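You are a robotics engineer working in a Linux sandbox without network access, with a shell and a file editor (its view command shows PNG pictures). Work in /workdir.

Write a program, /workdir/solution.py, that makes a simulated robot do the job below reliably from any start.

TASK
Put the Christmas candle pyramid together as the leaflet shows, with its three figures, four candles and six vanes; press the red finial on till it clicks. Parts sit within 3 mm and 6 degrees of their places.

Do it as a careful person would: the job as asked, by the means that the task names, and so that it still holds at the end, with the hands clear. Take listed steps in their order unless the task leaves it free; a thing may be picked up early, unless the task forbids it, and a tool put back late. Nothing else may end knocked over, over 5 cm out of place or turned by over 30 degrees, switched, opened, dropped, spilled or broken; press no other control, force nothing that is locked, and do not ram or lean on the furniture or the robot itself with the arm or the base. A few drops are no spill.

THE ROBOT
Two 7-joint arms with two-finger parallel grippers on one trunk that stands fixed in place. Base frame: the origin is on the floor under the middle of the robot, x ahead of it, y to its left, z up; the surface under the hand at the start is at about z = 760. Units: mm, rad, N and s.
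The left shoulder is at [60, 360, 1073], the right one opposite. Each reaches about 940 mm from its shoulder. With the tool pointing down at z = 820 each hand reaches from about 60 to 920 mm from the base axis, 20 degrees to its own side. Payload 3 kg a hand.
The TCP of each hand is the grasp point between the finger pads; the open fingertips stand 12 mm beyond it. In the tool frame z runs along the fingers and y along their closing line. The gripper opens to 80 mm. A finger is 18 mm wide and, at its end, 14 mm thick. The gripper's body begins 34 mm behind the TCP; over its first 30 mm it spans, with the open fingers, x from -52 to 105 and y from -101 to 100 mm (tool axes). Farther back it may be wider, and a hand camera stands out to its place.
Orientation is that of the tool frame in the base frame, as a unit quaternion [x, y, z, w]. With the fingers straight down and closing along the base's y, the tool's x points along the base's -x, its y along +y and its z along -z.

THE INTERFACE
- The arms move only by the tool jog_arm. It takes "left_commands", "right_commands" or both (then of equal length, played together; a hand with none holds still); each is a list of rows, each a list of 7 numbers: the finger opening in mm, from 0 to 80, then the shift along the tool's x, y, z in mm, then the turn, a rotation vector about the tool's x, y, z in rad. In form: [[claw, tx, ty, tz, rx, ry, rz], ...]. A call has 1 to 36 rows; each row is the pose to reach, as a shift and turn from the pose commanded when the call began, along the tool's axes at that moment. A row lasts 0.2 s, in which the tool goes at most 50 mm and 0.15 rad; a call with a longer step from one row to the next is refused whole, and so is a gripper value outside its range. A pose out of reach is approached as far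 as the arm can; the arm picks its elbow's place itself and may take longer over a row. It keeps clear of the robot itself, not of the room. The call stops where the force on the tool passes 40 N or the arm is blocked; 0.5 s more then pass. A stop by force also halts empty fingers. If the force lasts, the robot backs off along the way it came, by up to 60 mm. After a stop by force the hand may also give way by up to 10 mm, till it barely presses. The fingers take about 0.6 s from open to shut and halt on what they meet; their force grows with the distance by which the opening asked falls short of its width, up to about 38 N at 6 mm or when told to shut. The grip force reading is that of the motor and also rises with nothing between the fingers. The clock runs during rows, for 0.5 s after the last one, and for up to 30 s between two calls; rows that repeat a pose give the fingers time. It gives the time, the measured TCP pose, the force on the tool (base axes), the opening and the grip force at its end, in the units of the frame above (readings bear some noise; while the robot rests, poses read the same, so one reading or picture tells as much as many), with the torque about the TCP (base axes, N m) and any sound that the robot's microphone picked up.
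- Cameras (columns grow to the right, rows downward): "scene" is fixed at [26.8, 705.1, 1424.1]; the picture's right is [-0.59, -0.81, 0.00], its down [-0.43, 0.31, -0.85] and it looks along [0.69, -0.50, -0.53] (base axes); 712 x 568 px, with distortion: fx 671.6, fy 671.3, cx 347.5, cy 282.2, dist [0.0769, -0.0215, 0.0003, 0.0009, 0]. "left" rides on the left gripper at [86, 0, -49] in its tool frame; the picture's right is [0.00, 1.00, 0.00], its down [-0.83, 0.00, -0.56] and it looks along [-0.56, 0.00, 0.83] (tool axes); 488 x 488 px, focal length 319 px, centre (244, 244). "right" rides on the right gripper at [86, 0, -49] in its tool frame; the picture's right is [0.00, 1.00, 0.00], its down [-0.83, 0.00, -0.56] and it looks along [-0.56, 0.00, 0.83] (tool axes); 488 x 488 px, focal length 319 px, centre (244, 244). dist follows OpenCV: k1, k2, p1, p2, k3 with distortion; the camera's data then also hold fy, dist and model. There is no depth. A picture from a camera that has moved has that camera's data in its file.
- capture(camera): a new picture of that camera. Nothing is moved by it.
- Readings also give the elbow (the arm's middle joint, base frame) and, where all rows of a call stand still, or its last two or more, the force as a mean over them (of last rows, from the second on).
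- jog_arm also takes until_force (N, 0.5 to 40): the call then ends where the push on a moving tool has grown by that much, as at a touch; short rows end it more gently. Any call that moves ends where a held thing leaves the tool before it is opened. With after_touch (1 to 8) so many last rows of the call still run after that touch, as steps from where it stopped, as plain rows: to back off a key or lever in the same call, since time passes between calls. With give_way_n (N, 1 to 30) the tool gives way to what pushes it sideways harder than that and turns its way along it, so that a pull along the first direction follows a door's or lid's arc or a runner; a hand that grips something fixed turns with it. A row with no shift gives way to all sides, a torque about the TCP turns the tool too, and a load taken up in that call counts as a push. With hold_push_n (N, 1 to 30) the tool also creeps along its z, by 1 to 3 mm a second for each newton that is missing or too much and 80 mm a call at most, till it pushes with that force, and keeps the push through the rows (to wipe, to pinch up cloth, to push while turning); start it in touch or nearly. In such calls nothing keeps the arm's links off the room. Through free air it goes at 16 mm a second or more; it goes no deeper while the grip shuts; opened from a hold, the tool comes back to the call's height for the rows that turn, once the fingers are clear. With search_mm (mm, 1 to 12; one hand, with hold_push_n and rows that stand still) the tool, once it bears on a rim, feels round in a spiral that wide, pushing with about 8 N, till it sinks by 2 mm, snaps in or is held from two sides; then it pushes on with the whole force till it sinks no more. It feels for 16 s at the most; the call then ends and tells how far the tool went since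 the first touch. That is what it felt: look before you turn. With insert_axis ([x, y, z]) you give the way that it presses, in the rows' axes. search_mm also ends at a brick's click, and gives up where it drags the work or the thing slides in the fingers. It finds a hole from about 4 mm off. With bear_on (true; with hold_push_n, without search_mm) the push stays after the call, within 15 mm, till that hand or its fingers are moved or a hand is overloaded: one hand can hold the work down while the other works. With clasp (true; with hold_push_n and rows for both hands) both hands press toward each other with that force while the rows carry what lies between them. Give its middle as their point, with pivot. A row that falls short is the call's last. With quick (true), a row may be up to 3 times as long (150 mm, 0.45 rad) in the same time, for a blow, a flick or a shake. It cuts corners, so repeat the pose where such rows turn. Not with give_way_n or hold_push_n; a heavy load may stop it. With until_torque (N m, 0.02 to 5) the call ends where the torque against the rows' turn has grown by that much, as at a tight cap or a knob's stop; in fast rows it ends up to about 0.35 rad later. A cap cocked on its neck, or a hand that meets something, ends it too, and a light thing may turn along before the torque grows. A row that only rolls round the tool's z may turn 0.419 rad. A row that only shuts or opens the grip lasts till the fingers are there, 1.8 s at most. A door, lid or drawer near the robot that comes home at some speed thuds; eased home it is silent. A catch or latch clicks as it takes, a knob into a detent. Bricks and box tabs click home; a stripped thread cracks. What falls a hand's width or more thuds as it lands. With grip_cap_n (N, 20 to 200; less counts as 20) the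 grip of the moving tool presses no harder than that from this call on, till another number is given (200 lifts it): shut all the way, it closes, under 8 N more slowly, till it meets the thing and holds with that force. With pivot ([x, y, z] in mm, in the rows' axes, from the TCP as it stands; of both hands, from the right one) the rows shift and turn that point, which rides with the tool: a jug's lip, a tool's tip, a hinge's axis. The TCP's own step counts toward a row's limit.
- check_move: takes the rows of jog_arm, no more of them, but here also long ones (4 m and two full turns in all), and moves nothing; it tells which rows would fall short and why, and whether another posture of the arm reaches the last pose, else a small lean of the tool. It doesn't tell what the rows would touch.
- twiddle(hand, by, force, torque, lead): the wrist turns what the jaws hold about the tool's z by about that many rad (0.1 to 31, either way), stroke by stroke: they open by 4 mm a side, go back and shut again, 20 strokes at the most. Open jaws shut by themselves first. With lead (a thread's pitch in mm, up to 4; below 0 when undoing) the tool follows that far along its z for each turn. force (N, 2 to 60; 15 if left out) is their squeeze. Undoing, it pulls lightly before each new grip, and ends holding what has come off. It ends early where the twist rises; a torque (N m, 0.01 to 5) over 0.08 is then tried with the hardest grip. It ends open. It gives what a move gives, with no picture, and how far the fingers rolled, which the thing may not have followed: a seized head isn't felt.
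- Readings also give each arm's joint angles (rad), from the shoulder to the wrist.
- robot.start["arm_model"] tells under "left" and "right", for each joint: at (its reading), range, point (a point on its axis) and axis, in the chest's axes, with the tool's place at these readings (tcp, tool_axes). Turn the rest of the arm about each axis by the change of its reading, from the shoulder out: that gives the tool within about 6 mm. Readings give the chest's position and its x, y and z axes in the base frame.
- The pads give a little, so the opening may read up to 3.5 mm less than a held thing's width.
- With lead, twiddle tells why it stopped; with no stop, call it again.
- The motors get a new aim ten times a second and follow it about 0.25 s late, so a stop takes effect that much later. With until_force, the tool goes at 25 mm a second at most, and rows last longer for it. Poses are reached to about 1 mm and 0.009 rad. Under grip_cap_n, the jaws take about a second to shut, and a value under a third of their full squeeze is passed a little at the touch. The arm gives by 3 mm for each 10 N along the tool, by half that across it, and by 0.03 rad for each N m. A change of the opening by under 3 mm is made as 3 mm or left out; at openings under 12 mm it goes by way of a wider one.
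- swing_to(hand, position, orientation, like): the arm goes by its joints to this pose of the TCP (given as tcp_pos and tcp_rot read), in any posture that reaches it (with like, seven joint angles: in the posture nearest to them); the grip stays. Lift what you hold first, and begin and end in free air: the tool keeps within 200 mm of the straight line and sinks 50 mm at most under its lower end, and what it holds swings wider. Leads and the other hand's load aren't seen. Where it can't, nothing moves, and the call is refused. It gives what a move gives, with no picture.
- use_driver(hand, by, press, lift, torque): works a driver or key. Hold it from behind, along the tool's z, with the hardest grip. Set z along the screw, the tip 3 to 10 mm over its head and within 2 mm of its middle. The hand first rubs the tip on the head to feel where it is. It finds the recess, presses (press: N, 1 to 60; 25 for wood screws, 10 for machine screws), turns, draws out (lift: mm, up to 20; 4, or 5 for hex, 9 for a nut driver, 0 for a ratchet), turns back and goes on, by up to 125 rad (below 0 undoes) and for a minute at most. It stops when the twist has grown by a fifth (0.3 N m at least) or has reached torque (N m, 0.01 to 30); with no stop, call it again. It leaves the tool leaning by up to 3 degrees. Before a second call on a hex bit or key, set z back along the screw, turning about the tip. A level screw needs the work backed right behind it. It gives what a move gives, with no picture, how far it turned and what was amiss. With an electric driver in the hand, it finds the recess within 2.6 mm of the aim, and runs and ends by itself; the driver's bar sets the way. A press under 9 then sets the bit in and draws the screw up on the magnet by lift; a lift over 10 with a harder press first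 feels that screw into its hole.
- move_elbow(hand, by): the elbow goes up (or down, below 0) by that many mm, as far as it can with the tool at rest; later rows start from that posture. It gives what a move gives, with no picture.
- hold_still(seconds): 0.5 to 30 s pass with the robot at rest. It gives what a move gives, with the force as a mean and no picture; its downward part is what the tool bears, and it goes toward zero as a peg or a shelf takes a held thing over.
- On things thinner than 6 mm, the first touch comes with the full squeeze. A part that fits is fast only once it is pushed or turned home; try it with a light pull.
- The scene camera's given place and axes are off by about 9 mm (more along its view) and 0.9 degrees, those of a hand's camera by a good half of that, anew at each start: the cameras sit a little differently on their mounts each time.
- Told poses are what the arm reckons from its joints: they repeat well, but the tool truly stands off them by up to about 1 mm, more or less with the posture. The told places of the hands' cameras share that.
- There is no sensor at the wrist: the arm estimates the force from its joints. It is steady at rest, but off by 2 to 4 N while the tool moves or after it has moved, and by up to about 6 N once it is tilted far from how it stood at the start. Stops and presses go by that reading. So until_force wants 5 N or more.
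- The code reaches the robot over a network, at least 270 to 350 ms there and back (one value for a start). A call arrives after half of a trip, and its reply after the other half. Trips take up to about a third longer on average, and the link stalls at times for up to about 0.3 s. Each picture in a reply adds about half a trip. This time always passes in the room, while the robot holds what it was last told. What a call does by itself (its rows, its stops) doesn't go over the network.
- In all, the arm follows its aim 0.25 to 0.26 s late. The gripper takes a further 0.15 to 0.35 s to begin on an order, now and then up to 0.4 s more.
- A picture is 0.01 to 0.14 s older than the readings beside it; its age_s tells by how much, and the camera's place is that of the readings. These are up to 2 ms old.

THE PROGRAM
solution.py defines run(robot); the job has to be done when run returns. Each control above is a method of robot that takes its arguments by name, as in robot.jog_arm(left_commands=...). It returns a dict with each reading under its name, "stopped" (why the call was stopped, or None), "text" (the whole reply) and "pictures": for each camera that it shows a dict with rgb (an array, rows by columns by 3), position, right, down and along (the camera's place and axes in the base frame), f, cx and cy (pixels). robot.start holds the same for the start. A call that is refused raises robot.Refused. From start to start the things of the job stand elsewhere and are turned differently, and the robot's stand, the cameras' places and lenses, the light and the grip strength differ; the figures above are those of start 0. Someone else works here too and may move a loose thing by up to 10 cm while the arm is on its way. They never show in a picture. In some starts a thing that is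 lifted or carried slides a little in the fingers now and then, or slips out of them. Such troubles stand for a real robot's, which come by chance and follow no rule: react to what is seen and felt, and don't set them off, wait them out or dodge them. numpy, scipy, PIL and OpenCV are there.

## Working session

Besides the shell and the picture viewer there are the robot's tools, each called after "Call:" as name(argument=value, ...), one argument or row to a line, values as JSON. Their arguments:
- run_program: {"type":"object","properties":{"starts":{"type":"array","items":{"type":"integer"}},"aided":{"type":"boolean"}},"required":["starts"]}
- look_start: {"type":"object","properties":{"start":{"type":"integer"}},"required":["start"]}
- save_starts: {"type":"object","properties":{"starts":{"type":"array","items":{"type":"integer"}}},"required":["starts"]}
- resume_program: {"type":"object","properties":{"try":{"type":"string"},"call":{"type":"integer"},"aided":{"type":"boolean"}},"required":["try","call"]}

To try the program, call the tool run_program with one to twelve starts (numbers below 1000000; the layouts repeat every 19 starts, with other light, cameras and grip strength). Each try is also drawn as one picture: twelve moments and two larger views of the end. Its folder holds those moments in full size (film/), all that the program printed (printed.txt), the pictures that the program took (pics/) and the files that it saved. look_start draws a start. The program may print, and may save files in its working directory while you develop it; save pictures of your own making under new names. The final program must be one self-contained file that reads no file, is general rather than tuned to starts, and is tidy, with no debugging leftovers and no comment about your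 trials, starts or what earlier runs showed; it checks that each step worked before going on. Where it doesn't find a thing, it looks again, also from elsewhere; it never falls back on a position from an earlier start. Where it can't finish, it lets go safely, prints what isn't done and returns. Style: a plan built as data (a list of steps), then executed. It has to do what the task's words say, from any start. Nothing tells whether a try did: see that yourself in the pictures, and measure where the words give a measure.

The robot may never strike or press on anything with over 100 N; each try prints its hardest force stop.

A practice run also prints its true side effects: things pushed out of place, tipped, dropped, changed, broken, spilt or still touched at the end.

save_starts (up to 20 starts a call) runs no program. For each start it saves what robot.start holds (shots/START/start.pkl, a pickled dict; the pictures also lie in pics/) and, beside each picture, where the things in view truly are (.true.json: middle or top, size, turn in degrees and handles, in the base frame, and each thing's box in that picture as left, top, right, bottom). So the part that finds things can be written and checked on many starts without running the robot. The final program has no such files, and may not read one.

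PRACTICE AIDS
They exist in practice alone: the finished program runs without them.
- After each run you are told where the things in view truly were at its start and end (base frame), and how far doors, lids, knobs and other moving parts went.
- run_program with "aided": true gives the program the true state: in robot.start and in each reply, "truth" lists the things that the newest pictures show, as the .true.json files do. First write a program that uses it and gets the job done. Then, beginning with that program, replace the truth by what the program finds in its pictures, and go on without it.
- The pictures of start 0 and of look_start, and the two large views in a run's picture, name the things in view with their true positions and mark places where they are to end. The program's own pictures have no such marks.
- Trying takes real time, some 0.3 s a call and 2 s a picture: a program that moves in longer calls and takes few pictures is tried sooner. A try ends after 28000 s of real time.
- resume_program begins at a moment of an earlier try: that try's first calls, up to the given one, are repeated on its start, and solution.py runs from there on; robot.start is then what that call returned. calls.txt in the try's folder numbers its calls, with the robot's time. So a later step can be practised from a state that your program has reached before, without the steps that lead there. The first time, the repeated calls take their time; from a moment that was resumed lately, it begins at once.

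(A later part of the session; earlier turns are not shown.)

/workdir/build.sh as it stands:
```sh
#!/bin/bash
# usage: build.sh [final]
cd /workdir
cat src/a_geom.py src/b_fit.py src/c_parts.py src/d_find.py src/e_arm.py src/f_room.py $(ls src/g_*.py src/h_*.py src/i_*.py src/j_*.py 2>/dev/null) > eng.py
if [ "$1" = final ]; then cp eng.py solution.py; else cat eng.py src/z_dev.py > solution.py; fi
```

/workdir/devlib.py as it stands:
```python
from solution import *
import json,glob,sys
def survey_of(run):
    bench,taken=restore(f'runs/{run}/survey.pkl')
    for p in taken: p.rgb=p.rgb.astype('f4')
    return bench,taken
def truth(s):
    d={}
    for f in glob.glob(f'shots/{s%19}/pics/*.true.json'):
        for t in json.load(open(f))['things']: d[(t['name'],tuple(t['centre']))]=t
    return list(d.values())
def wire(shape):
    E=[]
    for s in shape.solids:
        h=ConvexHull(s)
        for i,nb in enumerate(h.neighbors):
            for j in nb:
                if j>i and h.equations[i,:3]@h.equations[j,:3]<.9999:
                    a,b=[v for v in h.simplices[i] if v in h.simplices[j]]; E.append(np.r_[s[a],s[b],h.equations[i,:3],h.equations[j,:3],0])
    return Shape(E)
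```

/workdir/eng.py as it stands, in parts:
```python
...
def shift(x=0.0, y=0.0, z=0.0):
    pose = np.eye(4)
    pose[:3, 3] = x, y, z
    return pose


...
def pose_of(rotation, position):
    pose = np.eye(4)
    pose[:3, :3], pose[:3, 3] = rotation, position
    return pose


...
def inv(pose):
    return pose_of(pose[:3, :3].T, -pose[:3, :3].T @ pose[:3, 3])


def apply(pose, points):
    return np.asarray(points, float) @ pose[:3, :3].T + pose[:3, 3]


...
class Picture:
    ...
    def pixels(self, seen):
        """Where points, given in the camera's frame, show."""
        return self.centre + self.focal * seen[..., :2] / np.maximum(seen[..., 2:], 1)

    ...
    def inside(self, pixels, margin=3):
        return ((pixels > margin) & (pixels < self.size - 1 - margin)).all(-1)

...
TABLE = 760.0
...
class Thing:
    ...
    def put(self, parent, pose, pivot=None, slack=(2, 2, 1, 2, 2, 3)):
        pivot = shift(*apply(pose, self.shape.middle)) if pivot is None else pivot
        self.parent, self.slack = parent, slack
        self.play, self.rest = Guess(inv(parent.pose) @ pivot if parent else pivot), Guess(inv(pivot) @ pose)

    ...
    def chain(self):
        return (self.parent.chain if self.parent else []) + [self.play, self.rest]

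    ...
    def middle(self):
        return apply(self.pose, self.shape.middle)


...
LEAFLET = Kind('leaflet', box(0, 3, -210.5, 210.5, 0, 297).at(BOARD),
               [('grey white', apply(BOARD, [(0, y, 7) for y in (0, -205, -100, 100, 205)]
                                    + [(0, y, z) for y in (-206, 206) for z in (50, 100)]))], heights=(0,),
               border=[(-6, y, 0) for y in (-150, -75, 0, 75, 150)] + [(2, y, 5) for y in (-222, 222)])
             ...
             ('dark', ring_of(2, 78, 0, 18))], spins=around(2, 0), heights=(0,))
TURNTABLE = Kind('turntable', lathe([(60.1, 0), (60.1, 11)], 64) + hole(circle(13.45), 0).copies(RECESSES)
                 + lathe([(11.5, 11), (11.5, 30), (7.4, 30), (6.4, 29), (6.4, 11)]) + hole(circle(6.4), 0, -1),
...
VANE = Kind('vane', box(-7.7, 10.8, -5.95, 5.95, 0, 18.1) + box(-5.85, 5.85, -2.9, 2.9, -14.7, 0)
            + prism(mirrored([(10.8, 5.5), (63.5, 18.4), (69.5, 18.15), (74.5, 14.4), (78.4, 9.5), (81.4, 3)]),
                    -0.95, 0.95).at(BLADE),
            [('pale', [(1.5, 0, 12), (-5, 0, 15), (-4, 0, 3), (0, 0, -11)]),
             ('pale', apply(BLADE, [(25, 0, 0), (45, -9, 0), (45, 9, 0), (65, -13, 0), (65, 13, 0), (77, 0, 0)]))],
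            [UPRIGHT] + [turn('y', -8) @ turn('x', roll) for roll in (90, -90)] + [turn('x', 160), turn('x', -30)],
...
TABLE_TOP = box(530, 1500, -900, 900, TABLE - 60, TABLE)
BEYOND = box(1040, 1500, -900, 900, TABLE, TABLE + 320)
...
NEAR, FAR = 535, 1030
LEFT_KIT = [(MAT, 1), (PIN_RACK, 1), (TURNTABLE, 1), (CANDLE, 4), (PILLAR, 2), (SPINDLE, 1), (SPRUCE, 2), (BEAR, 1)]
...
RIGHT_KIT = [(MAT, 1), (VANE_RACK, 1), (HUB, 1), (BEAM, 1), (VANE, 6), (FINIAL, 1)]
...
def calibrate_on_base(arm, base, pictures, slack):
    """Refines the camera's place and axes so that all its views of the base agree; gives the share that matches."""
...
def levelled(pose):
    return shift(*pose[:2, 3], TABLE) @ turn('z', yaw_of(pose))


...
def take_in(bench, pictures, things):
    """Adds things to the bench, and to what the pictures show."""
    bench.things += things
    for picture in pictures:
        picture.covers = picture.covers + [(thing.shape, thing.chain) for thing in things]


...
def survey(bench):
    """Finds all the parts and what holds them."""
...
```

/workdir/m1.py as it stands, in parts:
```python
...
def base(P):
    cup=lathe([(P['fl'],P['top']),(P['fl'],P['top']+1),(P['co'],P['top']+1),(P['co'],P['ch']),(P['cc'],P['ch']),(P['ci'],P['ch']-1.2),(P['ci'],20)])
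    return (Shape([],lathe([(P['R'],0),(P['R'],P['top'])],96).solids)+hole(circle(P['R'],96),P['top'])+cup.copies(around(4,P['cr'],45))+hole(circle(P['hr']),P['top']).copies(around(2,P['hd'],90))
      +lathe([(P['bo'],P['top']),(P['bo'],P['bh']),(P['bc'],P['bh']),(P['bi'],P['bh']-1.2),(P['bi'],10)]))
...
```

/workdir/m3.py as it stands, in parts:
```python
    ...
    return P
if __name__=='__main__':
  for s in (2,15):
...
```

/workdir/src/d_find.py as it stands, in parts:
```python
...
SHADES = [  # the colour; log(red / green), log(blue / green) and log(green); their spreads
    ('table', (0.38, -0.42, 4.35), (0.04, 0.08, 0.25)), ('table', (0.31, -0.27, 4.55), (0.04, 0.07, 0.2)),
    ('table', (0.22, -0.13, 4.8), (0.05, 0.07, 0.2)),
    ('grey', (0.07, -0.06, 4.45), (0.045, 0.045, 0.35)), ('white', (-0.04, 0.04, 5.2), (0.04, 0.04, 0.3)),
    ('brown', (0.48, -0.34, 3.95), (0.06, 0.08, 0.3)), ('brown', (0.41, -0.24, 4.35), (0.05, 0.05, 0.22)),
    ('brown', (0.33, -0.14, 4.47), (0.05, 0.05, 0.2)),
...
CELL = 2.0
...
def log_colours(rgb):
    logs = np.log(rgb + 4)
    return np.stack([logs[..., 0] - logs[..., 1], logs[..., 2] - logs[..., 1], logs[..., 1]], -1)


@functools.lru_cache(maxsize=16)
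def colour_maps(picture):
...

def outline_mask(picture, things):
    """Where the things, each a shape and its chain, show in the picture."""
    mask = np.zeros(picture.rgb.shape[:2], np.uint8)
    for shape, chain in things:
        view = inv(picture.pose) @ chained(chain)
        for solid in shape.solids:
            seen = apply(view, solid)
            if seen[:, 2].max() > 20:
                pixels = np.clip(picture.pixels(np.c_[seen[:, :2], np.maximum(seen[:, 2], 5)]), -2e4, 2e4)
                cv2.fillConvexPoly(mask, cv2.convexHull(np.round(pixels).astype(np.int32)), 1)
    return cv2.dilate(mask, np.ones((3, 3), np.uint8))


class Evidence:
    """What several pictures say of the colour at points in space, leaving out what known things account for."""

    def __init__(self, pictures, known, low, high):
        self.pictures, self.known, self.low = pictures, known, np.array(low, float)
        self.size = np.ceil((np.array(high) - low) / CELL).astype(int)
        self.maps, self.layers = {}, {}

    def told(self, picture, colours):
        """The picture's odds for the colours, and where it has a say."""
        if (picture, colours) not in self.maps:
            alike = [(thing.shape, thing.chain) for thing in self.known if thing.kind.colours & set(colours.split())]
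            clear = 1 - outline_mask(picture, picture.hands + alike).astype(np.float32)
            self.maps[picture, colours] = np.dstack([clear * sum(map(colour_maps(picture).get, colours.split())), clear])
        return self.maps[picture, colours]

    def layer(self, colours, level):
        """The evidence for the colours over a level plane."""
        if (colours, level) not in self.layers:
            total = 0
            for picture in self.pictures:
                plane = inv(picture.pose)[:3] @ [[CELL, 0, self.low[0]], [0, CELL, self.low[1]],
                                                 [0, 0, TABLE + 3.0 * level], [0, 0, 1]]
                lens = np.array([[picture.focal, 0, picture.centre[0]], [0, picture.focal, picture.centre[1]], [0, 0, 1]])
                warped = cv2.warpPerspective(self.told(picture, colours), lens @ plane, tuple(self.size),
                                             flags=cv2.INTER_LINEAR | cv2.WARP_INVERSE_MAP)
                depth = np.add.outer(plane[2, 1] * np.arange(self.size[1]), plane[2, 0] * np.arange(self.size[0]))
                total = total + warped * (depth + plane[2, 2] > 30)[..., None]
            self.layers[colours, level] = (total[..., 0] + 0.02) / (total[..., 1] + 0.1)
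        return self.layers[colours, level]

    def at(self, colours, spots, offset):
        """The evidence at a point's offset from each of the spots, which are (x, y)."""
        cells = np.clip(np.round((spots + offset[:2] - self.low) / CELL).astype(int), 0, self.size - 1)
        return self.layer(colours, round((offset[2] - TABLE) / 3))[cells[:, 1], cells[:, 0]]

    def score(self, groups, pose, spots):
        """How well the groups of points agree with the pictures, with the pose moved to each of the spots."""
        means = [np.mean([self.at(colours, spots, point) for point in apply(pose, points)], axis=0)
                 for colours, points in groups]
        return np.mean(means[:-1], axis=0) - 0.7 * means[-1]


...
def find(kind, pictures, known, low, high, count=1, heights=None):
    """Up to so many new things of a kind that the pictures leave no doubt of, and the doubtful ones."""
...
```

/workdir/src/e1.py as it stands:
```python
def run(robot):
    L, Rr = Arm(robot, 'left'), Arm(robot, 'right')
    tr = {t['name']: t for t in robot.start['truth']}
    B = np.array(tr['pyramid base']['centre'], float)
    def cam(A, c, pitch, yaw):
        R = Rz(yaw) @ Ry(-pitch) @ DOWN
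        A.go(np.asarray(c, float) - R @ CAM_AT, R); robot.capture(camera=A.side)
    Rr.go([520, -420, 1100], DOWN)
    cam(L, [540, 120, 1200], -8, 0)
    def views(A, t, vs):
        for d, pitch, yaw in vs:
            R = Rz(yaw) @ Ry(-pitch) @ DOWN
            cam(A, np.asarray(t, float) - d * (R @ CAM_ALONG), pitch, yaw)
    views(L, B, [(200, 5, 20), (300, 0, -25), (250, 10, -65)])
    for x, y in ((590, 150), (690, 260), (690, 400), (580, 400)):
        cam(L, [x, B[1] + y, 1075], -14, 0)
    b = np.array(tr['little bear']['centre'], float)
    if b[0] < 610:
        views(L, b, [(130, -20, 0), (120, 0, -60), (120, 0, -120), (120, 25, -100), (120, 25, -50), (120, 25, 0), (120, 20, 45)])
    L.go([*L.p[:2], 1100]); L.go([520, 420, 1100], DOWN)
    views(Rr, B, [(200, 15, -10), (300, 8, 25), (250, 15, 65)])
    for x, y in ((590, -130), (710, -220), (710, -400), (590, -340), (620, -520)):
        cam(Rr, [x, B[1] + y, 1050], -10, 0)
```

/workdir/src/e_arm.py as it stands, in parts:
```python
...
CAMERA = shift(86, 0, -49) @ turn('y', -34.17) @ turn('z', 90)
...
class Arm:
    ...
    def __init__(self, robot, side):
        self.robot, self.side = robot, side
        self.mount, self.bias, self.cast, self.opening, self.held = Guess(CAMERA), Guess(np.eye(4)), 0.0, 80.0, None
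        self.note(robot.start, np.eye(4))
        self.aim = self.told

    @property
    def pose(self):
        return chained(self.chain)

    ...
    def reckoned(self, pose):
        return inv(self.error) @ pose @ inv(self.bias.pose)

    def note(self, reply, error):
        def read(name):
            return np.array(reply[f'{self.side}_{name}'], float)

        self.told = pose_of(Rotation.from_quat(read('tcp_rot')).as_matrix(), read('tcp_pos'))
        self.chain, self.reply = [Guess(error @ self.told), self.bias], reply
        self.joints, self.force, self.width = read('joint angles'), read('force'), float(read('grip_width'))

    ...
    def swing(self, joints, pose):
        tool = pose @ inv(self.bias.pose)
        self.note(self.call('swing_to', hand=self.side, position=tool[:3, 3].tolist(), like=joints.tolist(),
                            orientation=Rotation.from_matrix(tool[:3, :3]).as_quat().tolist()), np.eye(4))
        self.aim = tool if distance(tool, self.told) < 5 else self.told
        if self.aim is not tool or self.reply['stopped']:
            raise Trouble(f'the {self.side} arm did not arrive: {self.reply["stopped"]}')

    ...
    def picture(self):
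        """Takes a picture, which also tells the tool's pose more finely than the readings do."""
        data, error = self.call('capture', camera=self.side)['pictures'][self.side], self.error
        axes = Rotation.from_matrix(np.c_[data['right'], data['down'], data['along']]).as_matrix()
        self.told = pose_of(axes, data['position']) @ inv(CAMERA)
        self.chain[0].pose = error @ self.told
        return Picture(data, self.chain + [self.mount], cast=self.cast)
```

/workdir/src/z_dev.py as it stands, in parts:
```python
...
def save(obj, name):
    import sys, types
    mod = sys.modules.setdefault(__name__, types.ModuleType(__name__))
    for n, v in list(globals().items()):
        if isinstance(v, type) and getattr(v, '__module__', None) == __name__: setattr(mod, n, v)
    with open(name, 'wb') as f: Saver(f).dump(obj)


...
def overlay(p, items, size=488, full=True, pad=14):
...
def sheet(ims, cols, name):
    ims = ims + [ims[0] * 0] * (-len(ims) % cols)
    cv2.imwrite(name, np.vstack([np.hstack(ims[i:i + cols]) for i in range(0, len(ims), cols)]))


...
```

```bash
cd /workdir
python - <<'EOF'
p='/workdir/src/e_arm.py'; s=open(p).read()
s=s.replace('''        self.note(robot.start, np.eye(4))
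        self.aim = self.told
''','''        self.note(robot.start, np.eye(4))
        self.aim, self.lag, self.offsets = self.told, np.eye(4), []
''')
s=s.replace("return inv(self.error) @ pose @ inv(self.bias.pose)","return self.lag @ inv(self.error) @ pose @ inv(self.bias.pose)")
s=s.replace("        tool = pose @ inv(self.bias.pose)\n","        tool, self.lag = pose @ inv(self.bias.pose), np.eye(4)\n")
s=s.replace('''        self.told = pose_of(axes, data['position']) @ inv(CAMERA)
''','''        camera = pose_of(axes, data['position'])
        self.offsets.append((inv(self.told @ CAMERA) @ camera)[2, 3])
        self.told = camera @ inv(CAMERA @ shift(0, 0, np.mean(self.offsets[:8])))
''')
open(p,'w').write(s)
p='/workdir/src/d_find.py'; s=open(p).read()
a=s.index('@functools.lru_cache(maxsize=16)'); b=s.index('def outline_mask')
s=s[:a]+'''@functools.lru_cache(maxsize=48)
def colour_maps(picture):
    """For each colour, how likely each pixel has it (0 to 255). Dark is what is darker than all round it."""
    features = log_colours(picture.rgb) - np.float32(picture.cast)
    odds = np.stack([-0.5 * (((features - np.float32(mean)) / np.float32(spread)) ** 2).sum(-1)
                     - np.float32(np.log(np.prod(spread))) for _, mean, spread in SHADES])
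    odds = np.exp(odds - odds.max(0))
    odds *= 255 / odds.sum(0)
    names = np.array([name for name, _, _ in SHADES])
    maps = {name: odds[names == name].sum(0) for name in set(names)}
    sunk = cv2.morphologyEx(np.log(picture.rgb[..., 0] + 8), cv2.MORPH_BLACKHAT, np.ones((27, 27), np.uint8))
    maps['dark'] = np.clip((sunk - 0.25) / 0.4, 0, 1) * 255
    return {name: layer.astype(np.uint8) for name, layer in maps.items()}


'''+s[b:]
a=s.index('class Evidence'); b=s.index('    def at(self, colours')
s=s[:a]+'''class Evidence:
    """What several pictures say of the colour at points in space, leaving out what known things account for."""

    def __init__(self, pictures, known, low, high):
        self.known, self.low, self.maps, self.layers = known, np.array(low, float), {}, {}
        self.size = np.ceil((np.array(high) - low) / CELL).astype(int)
        spots = np.dstack(np.meshgrid(*[self.low[k] + CELL * np.arange(self.size[k]) for k in (0, 1)], TABLE + 10))
        weights = {}
        for picture in pictures:
            seen = apply(inv(picture.pose), spots)
            weights[picture] = np.float32((seen[..., 2] > 30) * np.minimum(1, 330 / np.linalg.norm(seen, axis=-1)) ** 4)
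            weights[picture][~picture.inside(picture.pixels(seen), -150)] = 0
        self.weights = {picture: weight for picture, weight in weights.items() if (weight > 0.3).mean() > 0.02}

    def told(self, picture, colours):
        """The picture's odds for the colours, and where it has a say."""
        if (picture, colours) not in self.maps:
            alike = [(thing.shape, thing.chain) for thing in self.known if thing.kind.colours & set(colours.split())]
            clear = 1 - outline_mask(picture, picture.hands + alike)
            self.maps[picture, colours] = np.dstack([sum(map(colour_maps(picture).get, colours.split())) * clear, 255 * clear])
        return self.maps[picture, colours]

    def layer(self, colours, level):
        """The evidence for the colours over a level plane."""
        if (colours, level) not in self.layers:
            total = np.zeros((*self.size[::-1], 2), np.float32)
            for picture, weight in self.weights.items():
                plane = inv(picture.pose)[:3] @ [[CELL, 0, self.low[0]], [0, CELL, self.low[1]],
                                                 [0, 0, TABLE + 3.0 * level], [0, 0, 1]]
                lens = np.array([[picture.focal, 0, picture.centre[0]], [0, picture.focal, picture.centre[1]], [0, 0, 1]])
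                total += weight[..., None] * cv2.warpPerspective(self.told(picture, colours), lens @ plane, tuple(self.size),
                                                                 flags=cv2.INTER_LINEAR | cv2.WARP_INVERSE_MAP)
            self.layers[colours, level] = (total[..., 0] + 5) / (total[..., 1] + 25)
        return self.layers[colours, level]

'''+s[b:]
open(p,'w').write(s)
EOF
./build.sh; cat > f4.py <<'EOF'
from devlib import *
NAMES={'turntable':'pyramid turntable','spindle':'pyramid spindle','bear':'little bear','spruce':'little spruce','pillar':'turned pillar','beam':'cross beam','candle':'pyramid candle','hub':'rotor hub','vane':'rotor vane'}
def prepare(run):
    bench,taken=survey_of(run); base=bench.things[0]; P=taken[4:28]
    if run.endswith('23'):
        base.put(None,levelled(base.pose))
        for p in P: p.covers=[]
    for arm in bench.arms:
        Q=[p for p in taken if p.chain[2] is arm.mount]; V=Q[3:7] if arm.side=='left' else Q[2:6]
        if arm.mount.pose[0,3]>91 or run.endswith('23'):
            for p in V: p.chain[0].pose=p.chain[0].prior
            for _ in range(2): calibrate_on_base(arm,base,V,(1,1,.05,.01,.01,.5))
    for p in P: p.covers=[(base.shape,base.chain)]
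    return bench,P
if __name__=='__main__':
  only=[a for a in sys.argv[1:] if not a.isdigit()]
  for s in [int(a) for a in sys.argv[1:] if a.isdigit()]:
    run=glob.glob(f'runs/01[23]_start{s}')[0][5:]; bench,P=prepare(run); y=bench.things[0].middle[1]; T=truth(s); line='%d: '%s
    for kit,low,high in (([(LEAFLET,1)],(850,y-300),(1200,y+300)),(RIGHT_KIT,(NEAR,y-600),(FAR,y+150)),(LEFT_KIT,(NEAR,y-100),(FAR,y+600))):
        for kind,count in kit:
            if only and kind.name not in only: continue
            t=time.time(); sure,doubtful=find(kind,P,bench.things,low,high,count); take_in(bench,P,sure)
            C=np.array([x['centre'] for x in T if x['name']==NAMES.get(kind.name)])
            def e(t): return '%.2f'%t.score+('/%.0f'%min(99,np.linalg.norm(C-t.middle,axis=1).min()) if len(C) and kind is not VANE else '')
            line+='%s(%.0fs) %s%s%s; '%(kind.name,time.time()-t,' '.join(map(e,sure)),' MISSING'*(len(sure)<count),' [%s]'%e(doubtful[0]) if doubtful else '')
    print(line,flush=True)
    if not only: bench.fixed=[TABLE_TOP,BEYOND]; save(bench,f'tmp/bench{s}.pkl')
    sheet([overlay(p,[(t.shape,t.chain) for t in bench.things],330) for p in P],6,f'tmp/s{s}.png')
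EOF
(python f4.py 23 25 27 34 > tmp/o1.txt 2>&1 &  python f4.py 37 20 22 > tmp/o2.txt 2>&1; wait); cat tmp/o1.txt tmp/o2.txt
```

```text
23: leaflet(6s) 1.01 [0.62]; mat(3s) 0.98; vane rack(2s) 0.79 [0.63]; hub(2s) 1.03/1 [0.62/99]; beam(2s) 1.06/1 [0.66/78]; vane(11s) 1.09 1.07 1.05 1.04 1.04 1.02 [0.55]; finial(2s) 0.73 [0.51]; mat(3s) 0.94 [0.71]; pin rack(2s) 0.72 [0.55]; turntable(3s) 1.09/1; candle(5s) 1.03/4 0.90/5 0.88/5 0.84/4 [0.39/44]; pillar(6s) 0.96/2 0.87/2 [0.52/44]; spindle(6s) 1.09/1 [0.39/37]; spruce(4s) 0.85/1 0.85/1; bear(6s) 0.84/1 [0.50/99]; 
25: leaflet(7s) 1.14 [0.68]; mat(2s)  MISSING [0.65]; vane rack(2s) 0.80 [0.70]; hub(2s) 0.88/1 [0.64/99]; beam(2s) 0.86/2 [0.45/76]; vane(11s) 1.02 1.01 0.95 0.93 0.93 0.85 [0.42]; finial(2s) 0.98 [0.13]; mat(3s) 1.09 [0.74]; pin rack(2s) 0.83 [0.65]; turntable(2s) 1.23/0; candle(5s) 1.05/5 1.00/3 0.98/4 0.88/5 [0.42/41]; pillar(5s) 1.09/1 1.04/1 [0.49/38]; spindle(6s) 1.21/0 [0.47/35]; spruce(4s) 1.04/1 0.99/2 [0.40/34]; bear(5s) 0.90/1 [0.47/99]; 
27: leaflet(8s) 1.05 [0.72]; mat(2s) 0.86; vane rack(2s) 0.80 [0.59]; hub(2s) 0.89/1 [0.70/99]; beam(2s) 1.05/1 [0.49/78]; vane(11s) 1.07 1.04 0.98 0.95 0.90 0.84 [0.54]; finial(2s) 0.72 [0.43]; mat(2s) 0.90 [0.57]; pin rack(2s) 0.82 [0.54]; turntable(2s) 0.96/1; candle(4s) 0.91/4 0.88/3 0.87/2 0.79/4 [0.35/43]; pillar(5s) 0.90/2 0.71/2 [0.40/30]; spindle(5s) 0.95/2 [0.23/99]; spruce(4s) 0.92/1 0.89/2; bear(5s) 0.79/1 [0.63/99]; 
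34: leaflet(6s) 1.01 [0.56]; mat(2s) 0.87; vane rack(2s) 0.89 [0.68]; hub(2s) 0.97/2 [0.76/99]; beam(2s) 0.97/1 [0.55/77]; vane(10s) 1.11 1.08 1.05 1.04 1.03 1.02 [0.49]; finial(2s) 1.05 [0.28]; mat(2s) 0.93 [0.74]; pin rack(2s) 0.85 [0.72]; turntable(2s) 1.05/1; candle(4s) 0.87/4 0.86/5 0.83/3 0.82/32 [0.80/4]; pillar(5s) 0.88/1 0.85/2 [0.40/99]; spindle(4s) 1.05/1 [0.42/99]; spruce(3s) 1.00/2 0.81/1; bear(3s) 0.77/1 [0.38/99]; 
37: leaflet(8s) 0.82 [0.55]; mat(3s) 0.72 [0.46]; vane rack(2s) 0.75 [0.60]; hub(2s) 0.84/2 [0.70/99]; beam(3s) 0.97/1 [0.55/75]; vane(12s) 0.97 0.94 0.93 0.90 0.86 0.80 [0.53]; finial(2s) 1.07; mat(3s) 0.68 [0.41]; pin rack(2s) 0.76 [0.69]; turntable(2s)  MISSING; candle(5s) 0.96/3 0.94/3 0.91/5 0.87/5 [0.39/37]; pillar(5s) 0.82/0 0.69/0 [0.38/99]; spindle(6s) 1.04/1 [0.26/99]; spruce(4s) 0.96/1 0.91/1 [0.42/33]; bear(5s)  MISSING [0.53/99]; 
20: leaflet(9s) 0.98 [0.66]; mat(2s) 0.77; vane rack(2s) 0.78 [0.65]; hub(2s) 1.02/1 [0.56/99]; beam(3s) 0.98/1 [0.56/76]; vane(11s) 1.02 1.00 0.95 0.95 0.94 0.89 [0.49]; finial(2s) 0.96; mat(3s) 0.90 [0.66]; pin rack(2s) 0.78 [0.64]; turntable(2s) 1.09/0; candle(5s) 0.92/4 0.90/3 0.89/4 0.84/4 [0.49/37]; pillar(5s) 0.89/1 0.76/1 [0.31/99]; spindle(5s) 1.11/1 [0.36/57]; spruce(4s) 0.84/1 0.83/1; bear(5s) 0.79/1 [0.42/99]; 
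22: leaflet(6s) 1.02 [0.73]; mat(2s) 0.92; vane rack(2s) 0.83 [0.73]; hub(2s) 1.00/1 [0.61/99]; beam(2s) 1.02/1 [0.67/99]; vane(11s) 1.07 1.02 1.02 1.01 1.00 0.96 [0.56]; finial(2s) 1.05; mat(2s) 1.06 [0.65]; pin rack(2s) 0.86 [0.71]; turntable(2s) 1.14/0; candle(3s) 0.98/5 0.93/4 0.91/4 0.86/4 [0.26/42]; pillar(5s) 0.87/0 0.80/0 [0.35/99]; spindle(5s) 1.02/1 [0.50/99]; spruce(4s) 0.94/1 0.93/1; bear(5s) 0.90/1 [0.72/99]; 
```

```bash
cd /workdir && ls && ls src tmp | head -80 && wc -l src/* && cat build.sh
```

```text
ba.py
build.sh
c1.py
c2.py
c3.py
c4.py
c5.py
c6.py
cal_t.py
cal_t2.py
devlib.py
dv.py
dv2.py
eng.py
f1.py
f2.py
f3.py
f4.py
lens_t.py
m1.py
m2.py
m3.py
m4.py
pics
runs
shots
solution.py
src
start0
t1.py
t2.py
t3.py
tmp
tools_montage.py
src:
a_geom.py
b_fit.py
base0.py
c_parts.py
d_find.py
e1.py
e2.py
e_arm.py
f_room.py
g_survey.py
kin.py
z_dev.py

tmp:
a.png
b.png
ba0.pkl
bench20.pkl
bench22.pkl
bench23.pkl
bench25.pkl
bench27.pkl
bench34.pkl
bench37.pkl
col.pkl
k.py
m0.pkl
m9.pkl
o1.txt
o2.txt
s20.png
s22.png
s23.png
s25.png
s27.png
s34.png
s37.png
sc0.png
sc1.png
sc2.png
  204 src/a_geom.py
  165 src/b_fit.py
   37 src/base0.py
  174 src/c_parts.py
  201 src/d_find.py
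   23 src/e1.py
   46 src/e2.py
  191 src/e_arm.py
  222 src/f_room.py
  104 src/g_survey.py
   38 src/kin.py
  103 src/z_dev.py
 1508 total
#!/bin/bash
# usage: build.sh [final]
cd /workdir
cat src/a_geom.py src/b_fit.py src/c_parts.py src/d_find.py src/e_arm.py src/f_room.py $(ls src/g_*.py src/h_*.py src/i_*.py src/j_*.py 2>/dev/null) > eng.py
if [ "$1" = final ]; then cp eng.py solution.py; else cat eng.py src/z_dev.py > solution.py; fi
```

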